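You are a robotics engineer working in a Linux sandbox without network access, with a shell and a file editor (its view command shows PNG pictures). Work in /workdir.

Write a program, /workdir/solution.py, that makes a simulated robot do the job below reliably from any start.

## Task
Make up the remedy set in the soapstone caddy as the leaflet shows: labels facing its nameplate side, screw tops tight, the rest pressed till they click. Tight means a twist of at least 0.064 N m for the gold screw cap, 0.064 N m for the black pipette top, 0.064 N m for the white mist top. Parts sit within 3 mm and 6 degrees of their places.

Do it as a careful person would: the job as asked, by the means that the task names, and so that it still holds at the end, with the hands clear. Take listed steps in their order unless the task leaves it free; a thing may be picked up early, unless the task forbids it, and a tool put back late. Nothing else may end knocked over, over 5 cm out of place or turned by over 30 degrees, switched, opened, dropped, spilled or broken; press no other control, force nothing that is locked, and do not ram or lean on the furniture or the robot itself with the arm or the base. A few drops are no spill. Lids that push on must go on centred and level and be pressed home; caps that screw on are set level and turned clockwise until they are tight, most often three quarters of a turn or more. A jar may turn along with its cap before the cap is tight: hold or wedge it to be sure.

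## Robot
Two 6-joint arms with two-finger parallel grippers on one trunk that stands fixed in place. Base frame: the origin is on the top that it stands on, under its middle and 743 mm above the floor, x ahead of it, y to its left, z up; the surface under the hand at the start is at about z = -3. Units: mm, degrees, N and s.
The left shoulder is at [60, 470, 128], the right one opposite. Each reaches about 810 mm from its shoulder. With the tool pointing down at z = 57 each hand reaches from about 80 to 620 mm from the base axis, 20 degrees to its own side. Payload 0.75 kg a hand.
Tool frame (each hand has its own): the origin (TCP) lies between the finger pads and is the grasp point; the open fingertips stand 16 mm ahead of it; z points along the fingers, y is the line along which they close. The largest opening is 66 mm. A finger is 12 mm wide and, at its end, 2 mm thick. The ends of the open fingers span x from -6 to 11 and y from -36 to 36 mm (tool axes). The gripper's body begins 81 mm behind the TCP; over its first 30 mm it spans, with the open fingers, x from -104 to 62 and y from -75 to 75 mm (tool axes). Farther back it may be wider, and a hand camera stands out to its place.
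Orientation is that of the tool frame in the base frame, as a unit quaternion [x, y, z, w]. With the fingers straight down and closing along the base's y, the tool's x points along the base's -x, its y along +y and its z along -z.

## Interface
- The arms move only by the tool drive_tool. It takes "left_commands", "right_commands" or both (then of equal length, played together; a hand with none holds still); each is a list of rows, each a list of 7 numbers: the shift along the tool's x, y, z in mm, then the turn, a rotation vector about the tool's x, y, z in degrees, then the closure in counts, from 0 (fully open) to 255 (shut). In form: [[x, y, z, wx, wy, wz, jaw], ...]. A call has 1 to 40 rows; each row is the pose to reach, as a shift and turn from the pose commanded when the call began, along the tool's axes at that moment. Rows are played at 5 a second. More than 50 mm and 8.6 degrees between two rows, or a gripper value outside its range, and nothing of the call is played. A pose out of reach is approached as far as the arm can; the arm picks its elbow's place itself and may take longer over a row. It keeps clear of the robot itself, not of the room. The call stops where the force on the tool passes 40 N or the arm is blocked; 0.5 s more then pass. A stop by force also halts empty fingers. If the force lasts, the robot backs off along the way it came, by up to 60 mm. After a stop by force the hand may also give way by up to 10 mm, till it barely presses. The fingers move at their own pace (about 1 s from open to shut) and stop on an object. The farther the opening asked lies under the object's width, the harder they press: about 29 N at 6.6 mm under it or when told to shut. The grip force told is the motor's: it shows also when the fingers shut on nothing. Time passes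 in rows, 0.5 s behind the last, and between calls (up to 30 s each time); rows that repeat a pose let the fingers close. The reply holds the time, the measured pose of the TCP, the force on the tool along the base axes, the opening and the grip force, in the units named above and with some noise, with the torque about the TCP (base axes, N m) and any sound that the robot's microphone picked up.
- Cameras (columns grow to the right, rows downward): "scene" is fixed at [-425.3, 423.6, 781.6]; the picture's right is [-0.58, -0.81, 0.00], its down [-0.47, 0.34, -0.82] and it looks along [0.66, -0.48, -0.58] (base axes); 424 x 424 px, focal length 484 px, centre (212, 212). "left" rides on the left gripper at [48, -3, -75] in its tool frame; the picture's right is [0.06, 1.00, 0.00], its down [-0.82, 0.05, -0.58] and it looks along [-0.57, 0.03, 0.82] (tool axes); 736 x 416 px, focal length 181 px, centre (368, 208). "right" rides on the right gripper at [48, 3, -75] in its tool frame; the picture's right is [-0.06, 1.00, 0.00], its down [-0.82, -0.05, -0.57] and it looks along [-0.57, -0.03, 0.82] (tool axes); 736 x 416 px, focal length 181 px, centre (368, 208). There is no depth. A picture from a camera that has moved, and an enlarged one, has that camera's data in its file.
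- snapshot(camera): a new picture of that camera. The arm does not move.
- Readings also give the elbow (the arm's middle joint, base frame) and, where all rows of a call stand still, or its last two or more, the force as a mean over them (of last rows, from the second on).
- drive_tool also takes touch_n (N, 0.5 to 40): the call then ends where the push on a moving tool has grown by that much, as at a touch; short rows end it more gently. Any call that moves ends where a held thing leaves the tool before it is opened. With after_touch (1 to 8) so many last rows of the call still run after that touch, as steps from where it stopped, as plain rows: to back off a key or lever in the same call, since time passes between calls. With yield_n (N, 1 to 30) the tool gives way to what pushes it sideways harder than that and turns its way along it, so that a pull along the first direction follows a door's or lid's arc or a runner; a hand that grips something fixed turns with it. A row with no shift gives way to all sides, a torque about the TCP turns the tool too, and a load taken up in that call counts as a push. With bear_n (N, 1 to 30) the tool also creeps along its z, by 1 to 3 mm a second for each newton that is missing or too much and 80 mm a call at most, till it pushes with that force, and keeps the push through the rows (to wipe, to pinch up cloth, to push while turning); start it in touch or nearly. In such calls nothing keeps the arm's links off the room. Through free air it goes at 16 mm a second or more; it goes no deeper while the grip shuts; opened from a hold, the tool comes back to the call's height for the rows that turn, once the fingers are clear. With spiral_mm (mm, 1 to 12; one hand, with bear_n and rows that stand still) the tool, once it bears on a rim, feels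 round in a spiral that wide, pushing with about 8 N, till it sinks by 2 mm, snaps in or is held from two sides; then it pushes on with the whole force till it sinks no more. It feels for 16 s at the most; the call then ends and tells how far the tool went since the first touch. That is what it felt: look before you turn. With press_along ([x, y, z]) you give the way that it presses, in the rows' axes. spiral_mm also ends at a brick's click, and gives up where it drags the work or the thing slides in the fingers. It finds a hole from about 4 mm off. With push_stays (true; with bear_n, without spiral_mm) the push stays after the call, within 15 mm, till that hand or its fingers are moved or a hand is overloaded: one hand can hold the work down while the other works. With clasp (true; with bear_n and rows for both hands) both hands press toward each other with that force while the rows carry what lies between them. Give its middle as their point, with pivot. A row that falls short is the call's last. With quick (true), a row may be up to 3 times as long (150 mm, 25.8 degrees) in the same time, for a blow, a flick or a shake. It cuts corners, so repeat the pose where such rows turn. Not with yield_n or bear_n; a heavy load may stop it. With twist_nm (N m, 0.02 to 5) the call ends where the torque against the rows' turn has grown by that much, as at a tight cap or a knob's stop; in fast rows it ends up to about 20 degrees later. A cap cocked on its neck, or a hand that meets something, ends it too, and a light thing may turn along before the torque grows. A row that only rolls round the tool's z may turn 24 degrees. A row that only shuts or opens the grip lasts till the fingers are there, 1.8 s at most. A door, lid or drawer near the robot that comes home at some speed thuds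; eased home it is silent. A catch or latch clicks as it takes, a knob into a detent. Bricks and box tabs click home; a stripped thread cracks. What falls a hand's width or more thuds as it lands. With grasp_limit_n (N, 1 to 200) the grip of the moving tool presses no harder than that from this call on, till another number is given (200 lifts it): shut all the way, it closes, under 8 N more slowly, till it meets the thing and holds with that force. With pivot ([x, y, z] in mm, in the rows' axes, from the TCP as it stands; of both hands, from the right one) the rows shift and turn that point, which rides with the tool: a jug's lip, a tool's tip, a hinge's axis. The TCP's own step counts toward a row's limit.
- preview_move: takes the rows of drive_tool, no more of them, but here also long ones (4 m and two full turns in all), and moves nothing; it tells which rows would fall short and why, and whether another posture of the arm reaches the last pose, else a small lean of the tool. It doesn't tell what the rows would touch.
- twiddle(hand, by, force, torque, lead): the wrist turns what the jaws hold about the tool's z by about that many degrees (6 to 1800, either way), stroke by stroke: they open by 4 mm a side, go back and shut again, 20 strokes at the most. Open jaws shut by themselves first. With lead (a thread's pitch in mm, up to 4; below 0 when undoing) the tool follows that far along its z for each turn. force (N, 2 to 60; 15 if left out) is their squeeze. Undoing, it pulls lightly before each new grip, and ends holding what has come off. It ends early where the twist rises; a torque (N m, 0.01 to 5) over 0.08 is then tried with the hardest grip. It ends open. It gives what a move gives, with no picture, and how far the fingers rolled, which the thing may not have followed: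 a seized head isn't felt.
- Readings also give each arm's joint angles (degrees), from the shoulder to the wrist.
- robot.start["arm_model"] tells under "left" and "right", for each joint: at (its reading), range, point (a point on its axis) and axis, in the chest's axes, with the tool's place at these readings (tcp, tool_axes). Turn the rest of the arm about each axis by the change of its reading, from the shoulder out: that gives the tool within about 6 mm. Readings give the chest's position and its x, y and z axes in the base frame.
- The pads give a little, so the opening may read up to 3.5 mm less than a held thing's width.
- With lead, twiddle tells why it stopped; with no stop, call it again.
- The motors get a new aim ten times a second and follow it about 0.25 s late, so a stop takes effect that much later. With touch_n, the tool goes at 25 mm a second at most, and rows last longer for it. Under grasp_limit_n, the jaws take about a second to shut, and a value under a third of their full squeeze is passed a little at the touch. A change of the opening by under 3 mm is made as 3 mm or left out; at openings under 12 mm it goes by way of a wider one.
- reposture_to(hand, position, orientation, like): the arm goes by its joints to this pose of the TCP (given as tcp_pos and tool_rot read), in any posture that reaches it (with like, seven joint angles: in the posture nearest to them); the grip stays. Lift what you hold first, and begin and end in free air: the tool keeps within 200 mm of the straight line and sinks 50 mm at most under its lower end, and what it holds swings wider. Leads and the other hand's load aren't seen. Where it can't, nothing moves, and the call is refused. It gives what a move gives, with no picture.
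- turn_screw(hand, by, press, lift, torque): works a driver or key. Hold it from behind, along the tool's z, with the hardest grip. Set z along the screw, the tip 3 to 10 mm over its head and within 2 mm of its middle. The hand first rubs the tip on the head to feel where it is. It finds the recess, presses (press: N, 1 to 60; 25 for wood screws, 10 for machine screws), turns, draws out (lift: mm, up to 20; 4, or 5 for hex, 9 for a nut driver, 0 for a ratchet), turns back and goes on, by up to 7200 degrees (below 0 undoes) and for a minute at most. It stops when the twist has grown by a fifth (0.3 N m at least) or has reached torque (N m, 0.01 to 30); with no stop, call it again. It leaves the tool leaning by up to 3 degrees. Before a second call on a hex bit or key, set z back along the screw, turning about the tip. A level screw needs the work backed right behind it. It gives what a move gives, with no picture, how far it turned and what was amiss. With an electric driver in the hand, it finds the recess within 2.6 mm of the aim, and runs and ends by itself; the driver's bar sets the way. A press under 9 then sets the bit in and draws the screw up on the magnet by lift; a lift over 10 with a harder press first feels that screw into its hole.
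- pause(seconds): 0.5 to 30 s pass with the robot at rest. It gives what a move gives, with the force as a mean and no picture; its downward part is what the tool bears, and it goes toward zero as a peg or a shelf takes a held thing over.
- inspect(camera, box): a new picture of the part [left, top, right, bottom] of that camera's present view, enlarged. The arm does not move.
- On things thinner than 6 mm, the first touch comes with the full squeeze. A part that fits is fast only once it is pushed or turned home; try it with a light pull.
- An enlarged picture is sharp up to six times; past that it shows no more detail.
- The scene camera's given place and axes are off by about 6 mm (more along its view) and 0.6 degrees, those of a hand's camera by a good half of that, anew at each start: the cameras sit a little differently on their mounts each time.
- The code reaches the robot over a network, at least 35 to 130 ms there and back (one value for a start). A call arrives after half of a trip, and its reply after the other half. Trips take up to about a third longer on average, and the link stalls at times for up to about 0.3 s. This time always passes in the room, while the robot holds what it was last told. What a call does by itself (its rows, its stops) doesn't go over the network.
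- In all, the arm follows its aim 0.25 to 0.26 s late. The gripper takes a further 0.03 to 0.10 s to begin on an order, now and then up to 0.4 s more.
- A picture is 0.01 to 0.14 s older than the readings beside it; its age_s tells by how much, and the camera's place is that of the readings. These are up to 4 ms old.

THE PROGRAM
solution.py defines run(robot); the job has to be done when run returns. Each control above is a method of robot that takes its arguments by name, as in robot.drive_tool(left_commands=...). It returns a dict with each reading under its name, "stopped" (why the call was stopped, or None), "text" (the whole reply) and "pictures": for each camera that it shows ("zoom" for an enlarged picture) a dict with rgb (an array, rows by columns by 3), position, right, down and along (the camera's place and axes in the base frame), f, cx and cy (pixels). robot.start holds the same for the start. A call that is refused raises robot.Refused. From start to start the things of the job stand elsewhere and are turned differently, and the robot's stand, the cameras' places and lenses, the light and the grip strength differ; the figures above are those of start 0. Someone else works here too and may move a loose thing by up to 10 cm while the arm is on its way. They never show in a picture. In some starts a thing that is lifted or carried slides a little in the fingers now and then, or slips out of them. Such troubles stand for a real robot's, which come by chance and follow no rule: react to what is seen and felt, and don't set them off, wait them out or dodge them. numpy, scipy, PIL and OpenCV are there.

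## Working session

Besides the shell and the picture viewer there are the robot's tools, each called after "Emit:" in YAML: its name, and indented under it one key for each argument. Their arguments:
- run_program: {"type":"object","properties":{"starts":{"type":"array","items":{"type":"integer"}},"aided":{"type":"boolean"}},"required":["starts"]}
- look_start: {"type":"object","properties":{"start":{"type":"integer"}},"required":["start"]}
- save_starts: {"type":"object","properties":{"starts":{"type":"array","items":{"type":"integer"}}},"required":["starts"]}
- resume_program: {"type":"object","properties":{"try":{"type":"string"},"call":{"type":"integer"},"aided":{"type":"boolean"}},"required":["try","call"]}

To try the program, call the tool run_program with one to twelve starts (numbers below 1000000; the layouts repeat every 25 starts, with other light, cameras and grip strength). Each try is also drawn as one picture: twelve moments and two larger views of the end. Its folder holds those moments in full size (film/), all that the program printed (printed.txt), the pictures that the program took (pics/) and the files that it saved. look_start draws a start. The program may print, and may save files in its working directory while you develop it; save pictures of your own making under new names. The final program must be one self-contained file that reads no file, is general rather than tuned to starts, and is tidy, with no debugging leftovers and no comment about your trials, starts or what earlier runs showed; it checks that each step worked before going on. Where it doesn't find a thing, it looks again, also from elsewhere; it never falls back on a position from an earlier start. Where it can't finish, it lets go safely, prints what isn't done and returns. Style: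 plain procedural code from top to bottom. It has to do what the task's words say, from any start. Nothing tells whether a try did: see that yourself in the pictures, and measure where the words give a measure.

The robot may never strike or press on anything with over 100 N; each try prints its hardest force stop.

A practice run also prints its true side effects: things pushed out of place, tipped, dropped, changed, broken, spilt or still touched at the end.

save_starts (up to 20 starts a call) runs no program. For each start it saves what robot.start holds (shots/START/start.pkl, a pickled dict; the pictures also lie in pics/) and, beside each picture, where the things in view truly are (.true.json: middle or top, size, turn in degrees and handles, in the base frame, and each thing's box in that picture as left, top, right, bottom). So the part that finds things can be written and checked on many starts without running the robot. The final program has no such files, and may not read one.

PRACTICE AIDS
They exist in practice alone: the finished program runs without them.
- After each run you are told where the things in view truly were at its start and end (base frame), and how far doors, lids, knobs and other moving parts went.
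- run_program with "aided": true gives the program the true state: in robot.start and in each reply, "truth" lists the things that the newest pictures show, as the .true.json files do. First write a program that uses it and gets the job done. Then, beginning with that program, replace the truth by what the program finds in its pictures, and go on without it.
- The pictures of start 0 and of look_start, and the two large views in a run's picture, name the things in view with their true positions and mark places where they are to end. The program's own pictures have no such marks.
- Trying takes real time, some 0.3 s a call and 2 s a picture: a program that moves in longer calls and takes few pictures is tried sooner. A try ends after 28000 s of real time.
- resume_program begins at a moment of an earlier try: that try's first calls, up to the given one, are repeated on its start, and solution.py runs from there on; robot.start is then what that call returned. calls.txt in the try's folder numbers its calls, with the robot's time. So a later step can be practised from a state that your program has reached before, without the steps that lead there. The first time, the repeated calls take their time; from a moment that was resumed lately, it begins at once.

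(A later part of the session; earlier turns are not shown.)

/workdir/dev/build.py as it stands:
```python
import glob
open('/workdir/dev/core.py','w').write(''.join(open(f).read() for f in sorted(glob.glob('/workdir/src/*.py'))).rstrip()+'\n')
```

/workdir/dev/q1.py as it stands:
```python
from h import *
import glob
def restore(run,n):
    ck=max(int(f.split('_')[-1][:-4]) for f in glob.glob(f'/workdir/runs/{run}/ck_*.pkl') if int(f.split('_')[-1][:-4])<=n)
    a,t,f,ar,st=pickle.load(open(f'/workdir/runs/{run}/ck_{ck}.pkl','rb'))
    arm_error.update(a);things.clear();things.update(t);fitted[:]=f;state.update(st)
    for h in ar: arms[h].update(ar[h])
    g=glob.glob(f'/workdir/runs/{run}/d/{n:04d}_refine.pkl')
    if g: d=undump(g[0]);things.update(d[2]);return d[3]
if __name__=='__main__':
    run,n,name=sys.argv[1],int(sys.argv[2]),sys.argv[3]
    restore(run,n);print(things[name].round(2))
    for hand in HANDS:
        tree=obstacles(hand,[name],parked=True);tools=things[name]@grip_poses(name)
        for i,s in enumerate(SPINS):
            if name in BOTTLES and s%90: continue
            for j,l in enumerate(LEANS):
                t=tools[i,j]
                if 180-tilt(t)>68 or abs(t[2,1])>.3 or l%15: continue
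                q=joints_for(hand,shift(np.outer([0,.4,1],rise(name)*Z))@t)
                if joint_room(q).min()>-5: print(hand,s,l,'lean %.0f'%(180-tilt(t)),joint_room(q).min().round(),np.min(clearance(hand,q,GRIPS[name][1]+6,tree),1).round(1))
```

```bash
cd /workdir; ls; ls dev src; cd dev; python3 build.py; wc -l core.py; python3 -m pyflakes core.py 2>&1 | head; timeout 500 python3 fake.py ../runs/039_start159 2>&1 | tail -20
```

```text
dev
pics
runs
shots
solution.py
src
start0
v
dev:
__pycache__
build.py
c1.py
c2.py
core.py
d1.py
ds.py
dv.py
ed.py
f1.py
f2.py
fake.py
g1.py
g2.py
g3.py
g4.py
g5.py
g6.py
h.py
holds.py
holds2.py
holds3.py
k1.py
kin.py
l1.py
l2.py
l3.py
l4.py
m1.py
m2.py
m3.py
mont.py
o1.py
o2.py
p1.py
p2.py
p3.py
pl1.py
pl2.py
pos.pkl
q1.py
q2.py
q3.py
q4.py
q5.py
s1.py
s2.py
s3.py
step.sh
sum.sh
t2.py
t3.py
t4.py
truth.py

src:
a_geom.py
b_shapes.py
c_vision.py
d_calib.py
e_motion.py
f_paths.py
g_look.py
h_study.py
i_plan.py
j_handle.py
k_fasten.py
l_job.py
1561 core.py
python3.13: No module named pyflakes
039_start159 |blue l0/0 |gree l10/9 |red  l55/34 |tin l~0/0 r0/0 |roll r32/59 |gold r~0/0 l39/49 |pipe r35/54 |mist r0/0 |dust r0/0 |lid r0/0
```

```bash
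cd /workdir/dev; sed -n 1,520p core.py
```

```text
"""Makes up the remedy set in the soapstone caddy. Units: mm, degrees, N, N m, s."""
import re

import cv2
import numpy as np
from scipy.ndimage import uniform_filter
from scipy.optimize import least_squares
from scipy.sparse.csgraph import dijkstra
from scipy.spatial import cKDTree
from scipy.spatial.transform import Rotation

# ---------------------------------------------------------------- poses

X, Y, Z = np.eye(3)


def rot(vector):
    vector = np.radians(vector)
    return Rotation.from_rotvec(vector.reshape(-1, 3)).as_matrix().reshape(vector.shape + (3,))


def rotvec(matrix):
    return np.degrees(Rotation.from_matrix(matrix.reshape(-1, 3, 3)).as_rotvec()).reshape(matrix.shape[:-1])


def pose(matrix, point=(0, 0, 0)):
    point = np.asarray(point, float)
    result = np.zeros(np.broadcast_shapes(matrix.shape[:-2], point.shape[:-1]) + (4, 4))
    result[..., :3, :3], result[..., :3, 3], result[..., 3, 3] = matrix, point, 1
    return result


def shift(vector):
    return pose(np.eye(3), vector)


def turn(axis, angle):
    return pose(rot(np.multiply.outer(angle, axis)))


def raised(frame, height):
    return shift(np.multiply.outer(height, Z)) @ frame


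def standing(x, y, z, yaw):
    return shift([x, y, z]) @ turn(Z, yaw)


def inverse(frame):
    return np.linalg.inv(frame)


def apply(frame, points):
    return np.asarray(points, float) @ np.swapaxes(frame[..., :3, :3], -1, -2) + (
        frame[..., None, :3, 3] if np.ndim(points) > 1 else frame[..., :3, 3])


def norm(vector):
    return np.linalg.norm(vector, axis=-1)


def unit(vector):
    return vector / np.maximum(norm(vector), 1e-9)[..., None]


def wrap(angle):
    return (angle + 180) % 360 - 180


def heading(vector):
    return np.degrees(np.arctan2(vector[..., 1], vector[..., 0]))


def tilt(frame):
    return np.degrees(np.arccos(np.clip(frame[..., 2, 2], -1, 1)))


def difference(frame, base):
    """Shift and turn from base to frame, along the outer axes."""
    spin = rotvec(frame[..., :3, :3] @ np.swapaxes(base[..., :3, :3], -1, -2))
    return np.concatenate([frame[..., :3, 3] - base[..., :3, 3], spin], -1)


def nudged(frame, step):
    return pose(rot(step[..., 3:]) @ frame[..., :3, :3], frame[..., :3, 3] + step[..., :3])


# ---------------------------------------------------------------- the arms

HANDS = ("right", "left")
SHOULDER = {"left": np.array([60., 470, 128]), "right": np.array([60., -470, 128])}
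JOINT_SIGNS = {"left": np.array([-1, 1, 1, -1, 1, -1]), "right": np.ones(6)}
JOINT_AXES = np.array([Z, Y, Y, Z, Y, Z])
UPPER_ARM, FOREARM, HAND_LENGTH = np.array([59.55, 0, 300]), 300, 199.7
JOINT_LOW = np.array([-130, -70, 20, -130, 14, -173])
JOINT_HIGH = np.array([130, 68, 170, 130, 123, 173])
CAMERA_MOUNT = {"left": pose(rot([-28.09, -26.45, 83.63]), [48.2, -3, -75]),
                "right": pose(rot([-26.88, -28.53, 90.2]), [48.2, 3, -75])}

# Per arm: six joint offsets, six joints' sag under weight, the camera's shift and turn on its mount.
ERROR_SPREAD = np.array([1, 1, 1, 2, 2, 3, .001, .05, .1, .7, .7, .001, 2.5, 2.5, 2.5, .25, .25, .25])
arm_error = {hand: np.zeros(18) for hand in HANDS}


def links(hand, joints):
    """Frames of the six links; the last one is the tool's."""
    frame, frames = np.eye(4), []
    for k, offset in enumerate((SHOULDER[hand], 0 * Z, UPPER_ARM, FOREARM * Z, 0 * Z, HAND_LENGTH * Z)):
        frame = frame @ pose(rot(joints[..., k, None] * JOINT_AXES[k]), offset)
        frames.append(frame)
    return frames


def torque_of(frames, point, force):
    """Torques about the joints of these links from a force at a point."""
    return np.stack([np.sum(np.cross(point - frame[..., :3, 3], force) * (frame[..., :3, :3] @ axis), -1) / 1000
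                     for frame, axis in zip(frames, JOINT_AXES)], -1)


def weight_torque(hand, joints):
    frames = links(hand, joints)
    masses = ((1, .8, .7 * UPPER_ARM), (2, .75, FOREARM / 2 * Z), (5, .7, [-10, 0, -110]))
    return sum(torque_of(frames, apply(frames[k], centre), -9.81 * mass * Z) * (np.arange(6) <= k)
               for k, mass, centre in masses)


def joint_error(hand, joints):
    """By how much the joints truly stand beyond their readings."""
    return arm_error[hand][:6] + arm_error[hand][6:12] * weight_torque(hand, joints)


def tool_pose(hand, joints):
    return links(hand, joints + joint_error(hand, joints))[5]


def camera_mount(hand):
    return nudged(CAMERA_MOUNT[hand], arm_error[hand][12:])


def joints_for(hand, tool):
    """Joint readings that put the tool there, with the elbow up and the wrist bent forward."""
    wrist = apply(tool, -HAND_LENGTH * Z) - SHOULDER[hand]
    span, upper = norm(wrist), norm(UPPER_ARM)
    crook = np.degrees(np.arctan2(UPPER_ARM[0], UPPER_ARM[2]))
    at_shoulder, at_elbow, from_above = np.degrees(np.arccos(np.clip(
        [(upper ** 2 + span ** 2 - FOREARM ** 2) / (2 * upper * span),
         (upper ** 2 + FOREARM ** 2 - span ** 2) / (2 * upper * FOREARM), wrist[..., 2] / span], -1, 1)))
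    arm = [heading(wrist), from_above - at_shoulder - crook, 180 - at_elbow + crook]
    rest = turn(Y, -arm[1] - arm[2]) @ turn(Z, -arm[0]) @ tool
    joints = np.stack(arm + [heading(rest[..., :2, 2]), tilt(rest), wrap(180 - heading(rest[..., 2, :2]))], -1)
    return joints - joint_error(hand, joints - joint_error(hand, joints))


def joint_room(joints):
    return np.minimum(joints - JOINT_LOW, JOINT_HIGH - joints).min(-1)


# ---------------------------------------------------------------- the things

def solid(profile, half=(0, 0), centre=(0, 0)):
    """A profile of (radius, height) swept round a rectangle; walls run up outside and down inside."""
    return np.array(profile, float), np.array(half, float), np.array(centre, float)


def slab(low, high, half):
    return solid([(0, low), (.01, low), (.01, high), (0, high)], half)


def cap(radius, height, bore):
    return solid([(bore, 6), (bore, 0), (radius, 0), (radius, height - 1), (radius - 1, height), (0, height)])


def bottle(neck, bore):
    return [solid([(0, 0), (1.2, 0), (2.3, .5), (2.7, 1.5), (2.7, 49.6), (1.8, 51.7), (.01, 52.6), (0, 52.6)], (12.3, 12.3)),
            solid([(neck, 52.6), (neck, 66.4), (neck - .5, 67), (bore, 67), (bore, 52.6)])]


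BOTTLES = ("blue bottle", "green bottle", "red bottle")
POCKETS = (-96, -36, 24)
POSTS = ((-70, 12, 60), (0, 13, 62), (70, 10, 22))
SHAPES = {
    "caddy": [slab(2.2, 28, (130, 38)), solid([(30, 28), (29.3, 28), (29.3, 34), (26.8, 34), (26.8, 28), (25, 28)], centre=(92, 0)),
              *[solid([(1, 28), (.01, 28), (.01, 11)], (16.8, 16.8), (x, 0)) for x in POCKETS]],
    "board": [slab(2, 8, (110, 80))],
    "holder": [slab(2, 8, (110, 80)), *[solid([(r, 8), (r, top), (0, top)], centre=(x, 42)) for x, r, top in POSTS]],
    "leaflet": [solid([(0, -4), (.01, -4), (.01, 0), (0, 0)], (210, 153), (0, 153))],
    "wall": [solid([(.01, -2), (.01, 2), (0, 2)], (200, .1))],
    "tin": [solid([(0, 0), (24.8, 0), (24.8, 22), (24.5, 24), (22.5, 24), (22.5, 18.5), (0, 18.5)])],
    "roller": [solid([(0, 0), (4.6, 0), (5.4, 1.2), (5.4, 8.3), (7.6, 8.3), (7.6, 16.3), (5.6, 19.5), (4.6, 19.5), (3.5, 21.4),
                      (1.8, 22.5), (0, 22.8)])],
    "gold cap": [cap(12.1, 34, 9.4)],
    "pipette": [solid([(0, -44), (1.3, -44), (3.1, -36), (3.1, 6)]), cap(13, 17, 10.2),
                solid([(8, 17), (7.1, 17), (7.1, 36), (5.6, 40.5), (2.5, 42.5), (0, 42.5)])],
    "mist top": [solid([(0, -44), (2, -44), (2, 6)]), cap(14.5, 17.5, 11.7),
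                 solid([(10, 17.5), (9.5, 17.5), (9.5, 22.5), (7, 22.5), (7, 37), (6, 38), (0, 38)])],
    "dust cap": [cap(12.5, 26, 10.5)],
    "lid": [cap(28.5, 12, 26)],
    "blue bottle": bottle(8, 5.5), "green bottle": bottle(9, 6.3), "red bottle": bottle(10.5, 6.6)}
# The parts in the leaflet's order: what each goes into or onto, its place there, and how far above that it has to find an opening.
SEATS = {**{name: ("caddy", (x, 0, 11), (17,)) for name, x in zip(BOTTLES, POCKETS)}, "tin": ("caddy", (92, 0, 28), (6,)),
         "roller": ("blue bottle", 58.7 * Z, (8.3,)), "gold cap": ("blue bottle", 53.5 * Z, (27.5, 13.2)),
         "pipette": ("green bottle", 53.5 * Z, (57.5, 13.2)), "mist top": ("red bottle", 53.5 * Z, (57.5, 13.2)),
         "dust cap": ("mist top", 17.5 * Z, (20.5, 5)), "lid": ("tin", 15.3 * Z, (8.7,))}

things = {}  # where each thing was last seen
fitted = ["caddy"]  # the caddy and what has been put in it


def seat(name):
    """The upright pose in which a part belongs."""
    base, place, entries = SEATS[name]
    return standing(*apply(things[base], place + entries[-1] * Z) - entries[-1] * Z, heading(things["caddy"][:3, 0]))


def subdivided(points, counts):
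    return np.vstack([np.linspace(a, b, int(count), endpoint=False)
                      for a, b, count in zip(points, points[1:], np.maximum(np.ceil(counts), 1))] + [points[-1:]])


def mesh(profile, half, centre, step):
    """Surface points of a solid, by place on the profile and place round it."""
    angles = np.radians(np.arange(4)[:, None] * 90 + np.linspace(0, 90, 4 if half.any() else 13))
    corners = np.array([(1, 1), (-1, 1), (-1, -1), (1, -1)])[:, None] * half + centre + 0 * angles[..., None]
    ring = np.dstack([corners, np.cos(angles), np.sin(angles)]).reshape(-1, 4)
    ring = ring[norm(ring - np.roll(ring, 1, 0)) > 1e-6]
    ring = np.vstack([ring, ring[:1]])
    ring = subdivided(ring, norm(np.diff(ring[:, :2], axis=0)) / step)[:-1]
    radius, height = subdivided(profile, abs(np.diff(profile[:, 1])) / step).T[..., None, None]
    return np.dstack([ring[:, :2] + radius * ring[:, 2:], height + 0 * ring[:, :1]])


def edge_table(solids):
    """For each edge between facets: its middle, its run and the normals on its two sides."""
    rows = []
    for profile, half, centre in solids:
        here = mesh(profile, half, centre, 1.5 + half.max() / 25)
        beside = np.roll(here, -1, 1)
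        normals = unit(np.cross(beside[1:] - here[:-1], here[1:] - beside[:-1]))
        for a, b, first, second in ((here[1:-1], beside[1:-1], normals[:-1], normals[1:]),
                                    (here[:-1], here[1:], np.roll(normals, 1, 1), normals)):
            rows.append(np.stack([(a + b) / 2, b - a, first, second], 2)[(norm(first - second) > .01) & (norm(b - a) > .1)])
    return np.vstack(rows).transpose(1, 0, 2)


def inside(name, points):
    count, height = 0, points[..., 2]
    for profile, half, centre in SHAPES[name]:
        beyond = abs(points[..., :2] - centre) - half
        radius = norm(np.maximum(beyond, 0)) + np.minimum(beyond.max(-1), 0)
        for (r0, z0), (r1, z1) in zip(profile, profile[1:]):
            if z0 != z1:
                along = (height - z0) / (z1 - z0)
                count = count + np.sign(z1 - z0) * ((along >= 0) & (along < 1) & (radius < r0 + along * (r1 - r0) - .2 * np.sign(z1 - z0)))
    return count > 0


def lowest(name, frame):
    return apply(frame, EDGES[name][0])[:, 2].min()


def filled(name):
    """Points all over and all through a thing."""
    grid = np.stack(np.meshgrid(*[np.arange(high - .5, low, -4) for low, high in BOUNDS[name].T]), -1)
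    return np.vstack([EDGES[name][0][::3], grid[inside(name, grid)]])


EDGES = {name: edge_table(solids) for name, solids in SHAPES.items()}
BOUNDS = {name: np.array([edges[0].min(0), edges[0].max(0)]) for name, edges in EDGES.items()}
CLOUDS = {name: filled(name) for name in SHAPES}


# ---------------------------------------------------------------- measuring in pictures

# A finger's outline as its camera sees it: tool x, distance outward from the pad, tool z.
FINGER_OUTLINE = np.array([(10, 3, 17), (10, -1, 17), (-3, -1, 16), (-32, 8, -53), (-34, 14, -57), (-34, 14, -76), (0, 50, -76),
                           (17, 35, -59), (24, 33, -54), (30, 22, -47), (12, 28, -20)])


def project(view, points):
    local = apply(inverse(view["camera"]), points)
    return view["centre"] + view["focal"] * local[..., :2] / np.maximum(local[..., 2:], 1)


def make_view(hand, joints, width, picture):
    """A picture with its camera's true pose and a mask of what the fingers leave open."""
    view = {"source": (hand, joints, width, picture), "rgb": np.float32(picture["rgb"]), "focal": picture["f"],
            "centre": np.array([picture["cx"], picture["cy"]]) - .5, "camera": camera_mount(hand), "slopes": {}}
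    view["open"] = np.ones(view["rgb"].shape[:2], np.float32)
    for side in (-1, 1):
        cv2.fillPoly(view["open"], [np.int32(project(view, (FINGER_OUTLINE + width / 2 * Y) * [1, side, 1]))], 0)
    view["camera"] = tool_pose(hand, joints) @ view["camera"]
    return view


def sample(image, pixels):
    if not pixels.size:
        return np.zeros(pixels.shape[:-1] + image.shape[2:])
    grid = np.float32(pixels).reshape(len(pixels), -1, 2)
    return cv2.remap(image, grid, None, cv2.INTER_LINEAR).reshape(pixels.shape[:-1] + image.shape[2:])


def slope_tensor(rgb, blur):
    """Products of the colour slopes across and down a picture, relative to its local brightness."""
    smooth = cv2.GaussianBlur(rgb, (0, 0), blur)
    across, down = cv2.Sobel(smooth, -1, 1, 0), cv2.Sobel(smooth, -1, 0, 1)
    mean = np.full((1, 3), 1 / 3)
    tensor = cv2.merge([cv2.transform(a * b, mean) for a, b in ((across, across), (across, down), (down, down))])
    light = cv2.blur(cv2.transform(smooth, mean), (int(8 * blur) | 1,) * 2) + 25
    return tensor * ((blur / 8 / light) ** 2)[..., None]


def edge_contrast(tensor, normal):
    """Contrast of edges that run square to this normal."""
    nx, ny = normal[..., 0], normal[..., 1]
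    along = tensor[..., 0] * nx * nx + 2 * tensor[..., 1] * nx * ny + tensor[..., 2] * ny * ny
    return np.sqrt(np.maximum(4 * along - 3 * (tensor[..., 0] + tensor[..., 2]), 0))


def unhidden(view, points, others):
    """Which points the camera sees past the fingers and past these other things."""
    seen = sample(view["open"], project(view, points)) > .99
    rays = unit(view["camera"][:3, 3] - points)
    probes = points[:, None] + rays[:, None] * (.8 + np.arange(24)[:, None] ** 1.5)
    for name, frame in others.items():
        local = apply(inverse(frame), probes[seen])
        blocked = ((local > BOUNDS[name][0]) & (local < BOUNDS[name][1])).all(-1)
        if blocked.any():
            blocked[blocked] = inside(name, local[blocked])
            seen[seen] = ~blocked.any(1)
    return seen


def outline(view, name, frame, others):
    """Middles and runs, in the thing's frame, of the contours and creases that show in a view."""
    middle, run, first, second = EDGES[name]
    sight = apply(inverse(frame), view["camera"][:3, 3]) - middle
    front, back = np.einsum("ij,ij->i", first, sight) > 0, np.einsum("ij,ij->i", second, sight) > 0
    shown = (front != back) | (front & (np.einsum("ij,ij->i", first, second) < .76))
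    shown[shown] = unhidden(view, apply(frame, middle[shown]), {**others, name: frame})
    return middle[shown], run[shown]


def edge_matches(view, parts, frame, others, scale):
    """For each piece of outline: how it moves with the pose, and the picture's edges near it (in scales)."""
    placed = {**others, **{name: frame @ place for name, place in parts.items()}}
    pieces = [(place, *outline(view, name, frame @ place, placed)) for name, place in parts.items()]
    middle = np.vstack([apply(place, middle) for place, middle, _ in pieces])
    run = np.vstack([run @ place[:3, :3].T for place, _, run in pieces])
    if len(middle) < 5:
        return np.zeros((0, 6)), np.zeros((0, 19)), np.zeros((0, 19)), np.zeros(0)
    pixels = project(view, apply(frame, middle))
    along = project(view, apply(frame, middle + run)) - pixels
    normal = unit(along)[:, ::-1] * [-1, 1]
    motion = np.sum((project(view, apply(nudged(frame, .01 * np.eye(6)), middle)) - pixels) * normal, -1).T / .01
    size = np.maximum(scale * norm(motion[:, :3]), 1)
    blur = 2 ** int(np.clip(np.log2(np.median(size) / 1.8), 0, 3))
    if blur not in view["slopes"]:
        view["slopes"][blur] = slope_tensor(view["rgb"], .9 * blur) * view["open"][..., None]
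    steps = np.linspace(-3, 3, 21)
    probes = pixels[:, None] + (size[:, None] * steps)[..., None] * normal[:, None]
    contrast = edge_contrast(sample(view["slopes"][blur], probes), normal[:, None])
    before, peak, after = contrast[:, :-2], contrast[:, 1:-1], contrast[:, 2:]
    offset = steps[1:-1] + .15 * np.clip((after - before) / np.maximum(2 * peak - before - after, 1e-9), -1, 1)
    strength = (peak > before) * (peak >= after) * peak ** 2 / (peak ** 2 + .025 ** 2)
    return motion / size[:, None], offset, strength, np.minimum(norm(along) / norm(motion[:, :3]), norm(run))


def fit(parts, frame, views, spread, scales=(2.4, 1.2, .6, .3, .3), others=None):
    """Draws a thing, or a rigid group, onto the views' edges. Gives its pose, the share of outline found and its stiffness."""
    parts = {parts: np.eye(4)} if isinstance(parts, str) else parts
    prior, pull = frame, np.diag(1 / np.square(spread))
    for scale in scales:
        motion, offset, strength, length = map(
            np.concatenate, zip(*[edge_matches(view, parts, frame, others or {}, scale) for view in views]))
        step, astray = np.zeros(6), difference(frame, prior)
        for width in (1.4, 1.2, 1, .8, .7):
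            weight = strength * np.exp(-.5 * ((offset - (motion @ step)[:, None]) / width) ** 2)
            total = weight.sum(1) + 1e-9
            weighted = motion.T * (length / 2 * total / (total + .3))
            step = np.linalg.solve(weighted @ motion + pull, weighted @ ((weight * offset).sum(1) / total) - pull @ astray)
        frame = nudged(frame, step)
    return frame, length @ weight.max(1, initial=0) / (length.sum() + 10), weighted @ motion


def best_fit(fits):
    return max(fits, key=lambda result: result[1])[:2]


def plan_view(view, point, cell, half):
    """The view redrawn as if it looked straight down, with cells of this size at the point's height."""
    height = view["camera"][2, 3] - point[2]
    flat = {"camera": pose(np.diag([1., 1, -1]), view["camera"][:3, 3]), "focal": height / cell,
            "centre": half + (view["camera"][:2, 3] - point[:2]) / cell}
    grid = (np.indices((2 * half + 1,) * 2)[::-1].transpose(1, 2, 0) - half) * cell
    pixels = project(view, point + grid @ np.eye(2, 3))
    blur = max(.4 * norm(pixels[half, half] - pixels[half + 1, half + 1]) / 1.4, .3)
    flat["rgb"] = sample(cv2.GaussianBlur(view["rgb"], (0, 0), min(blur, 8)), pixels)
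    flat["open"] = cv2.erode(np.floor(sample(view["open"], pixels) + .01), np.ones((3, 3)))
    return flat


def sweep(name, guesses, views, reach, cell):
    """Slides each guess over the table; gives them at their best places, the best one first."""
    centre = np.mean([guess[:3, 3] for guess in guesses], 0)
    span, margin = int(reach / cell), int(1.6 * norm(EDGES[name][0]).max() / cell) + 3
    scores, lengths = np.zeros((len(guesses), 2 * span + 1, 2 * span + 1), np.float32), np.full(len(guesses), 20 / cell)
    for view in views:
        flat = plan_view(view, centre, cell, span + margin)
        normals = np.float32(turn(Z, np.arange(12) * 15 + 90)[:, None, None, :2, 0])
        contrast = edge_contrast(slope_tensor(flat["rgb"], .7), normals) * cv2.erode(flat["open"], np.ones((3, 3)))
        edges = np.array([cv2.GaussianBlur(layer / (layer + .05), (0, 0), .7) for layer in contrast])
        windows = np.lib.stride_tricks.sliding_window_view(edges - .7 * edges.mean(0), scores.shape[1:], (1, 2))
        flat["open"] = np.ones_like(flat["open"])
        for k, guess in enumerate(guesses):
            middle, run = outline(flat, name, guess, {})
            pixels = project(flat, apply(guess, middle))
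            along = project(flat, apply(guess, middle + run)) - pixels
            column, row = np.clip(np.int32(pixels + .5) - span, 0, 2 * margin).T
            scores[k] += np.tensordot(np.float32(norm(along)), windows[np.int32(heading(along) / 15 + 12.5) % 12, row, column], 1)
            lengths[k] += norm(along).sum()
    found = []
    for guess, score, length in zip(guesses, scores, lengths):
        row, column = np.unravel_index(score.argmax(), score.shape)
        found.append((score.max() / length, shift([(column - span) * cell, (row - span) * cell, 0]) @ guess))
    return [guess for _, guess in sorted(found, key=lambda item: -item[0])]


# ---------------------------------------------------------------- calibration

def solve_arm_errors(sightings, caddy):
    """Sets the arms' errors so that all sightings show one level caddy. Gives its pose and each sighting's misfit."""
    def misfits(values):
        arm_error["right"], arm_error["left"] = values[4:].reshape(2, -1) * ERROR_SPREAD
        result = np.zeros((len(sightings), 6))
        for hand in set(hands):
            own = hands == hand
            expected = inverse(tool_pose(hand, joints[own]) @ camera_mount(hand)) @ standing(*values[:4])
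            result[own] = np.einsum("nij,nj->ni", weights[own], difference(expected, seen[own]))
        return result

    hands, joints, seen, weights = map(np.array, zip(*sightings))
    values = np.r_[caddy[:3, 3], heading(caddy[:3, 0]), np.ravel([arm_error[hand] / ERROR_SPREAD for hand in HANDS])]
    trust = np.ones((len(sightings), 1))
    for _ in range(3):
        values = least_squares(lambda v: np.r_[np.ravel(trust * misfits(v)), v[4:]], values, max_nfev=6).x
        misfit = norm(misfits(values))
        trust = 1 / np.hypot(1, misfit[:, None] / 4)
    return standing(*values[:4]), misfit


def sighting(view, frame, stiffness):
    axes = np.kron(np.eye(2), view["camera"][:3, :3])
    weights = np.linalg.cholesky(axes.T @ stiffness @ axes + 1e-6 * np.eye(6)).T
    return *view["source"][:2], inverse(view["camera"]) @ frame, weights / 2


# ---------------------------------------------------------------- driving

# Per joint, where it comes to rest beyond its command: by itself, per N m of weight, and the same two against its way.
LAG_GUESS = np.array([[0, 0, -.17, 0], [0, .25, -.45, -.14], [0, .12, -.2, -.1], [0, 0, -.28, 0], [0, 0, -.25, 0], [0, 0, -.28, 0]])
STIFFNESS = np.radians([43, 265, 227, 10.6, 37, 10.4])
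arms = {hand: {"jaw": 0, "lags": [[] for _ in range(6)], "lag": LAG_GUESS.copy(), "holds": {}} for hand in HANDS}
state = {"robot": None, "clicks": 0, "setbacks": 0, "table": -4, "cloth": np.zeros((0, 3))}
dice = np.random.default_rng(0)


def scatter(*shape):
    """Random numbers that grow to within 1 of zero with the setbacks at a step, so that no attempt merely repeats the last."""
    return dice.uniform(-1, 1, shape) * np.clip((state["setbacks"] - 1) / 2, 0, 1)


def take_readings(reply):
    for hand, arm in arms.items():
        rounded = np.array(reply[hand + "_joint angles"])[[0, 1, 3, 4, 5, 6]] * JOINT_SIGNS[hand]
        read = pose(Rotation.from_quat(reply[hand + "_tool_rot"]).as_matrix(), reply[hand + "_tcp_pos"])
        tool = links(hand, rounded)[5]
        motion = difference(links(hand, rounded + .01 * np.eye(6))[5], tool) / .01
        arm["joints"] = rounded + np.linalg.solve(motion @ motion.T + 2 * np.eye(6), motion @ difference(read, tool))
        arm["width"], arm["twist"] = reply[hand + "_width"], reply[hand + "_ft_torque"][2]
        if reply.get("stopped"):
            arm["command"], arm["astray"] = arm["joints"], True
    state["clicks"] += any(sound in str(reply.get("heard")) for sound in ("snap", "click"))
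    return reply


def tool_now(hand):
    return tool_pose(hand, arms[hand]["joints"])


def lag_terms(hand, joints, way):
    weight = weight_torque(hand, joints)
    return np.stack(np.broadcast_arrays(1, weight, way, way * abs(weight)), -1)


def lag(hand, joints, way):
    return np.sum(lag_terms(hand, joints, way) * arms[hand]["lag"], -1)


def learn_lag(hand, way):
    arm = arms[hand]
    terms = lag_terms(hand, arm["joints"], way)
    for k in np.flatnonzero(way):
        arm["lags"][k].append([*terms[k], arm["joints"][k] - arm["command"][k] - terms[k] @ LAG_GUESS[k]])
        known = np.array(arm["lags"][k][-60:])
        known *= .97 ** np.arange(len(known))[::-1, None]
        arm["lag"][k] = LAG_GUESS[k] + np.linalg.solve(known[:, :4].T @ known[:, :4] + .5 * np.eye(4), known[:, :4].T @ known[:, 4])


def reposture(hand, joints):
    tool = links(hand, joints)[5]
    reply = take_readings(state["robot"].reposture_to(
        hand=hand, position=tool[:3, 3].tolist(), orientation=Rotation.from_matrix(tool[:3, :3]).as_quat().tolist(),
        like=np.insert(joints * JOINT_SIGNS[hand], 2, 0).tolist()))
    arms[hand]["command"] = arms[hand]["joints"] if reply["stopped"] else joints
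    arms[hand]["astray"] = False


def rows_for(hand, commands):
    rows = difference(inverse(links(hand, arms[hand]["command"])[5]) @ links(hand, commands)[5], np.eye(4))
    for before, spin in zip(rows[:, 3:], rows[1:, 3:]):
```

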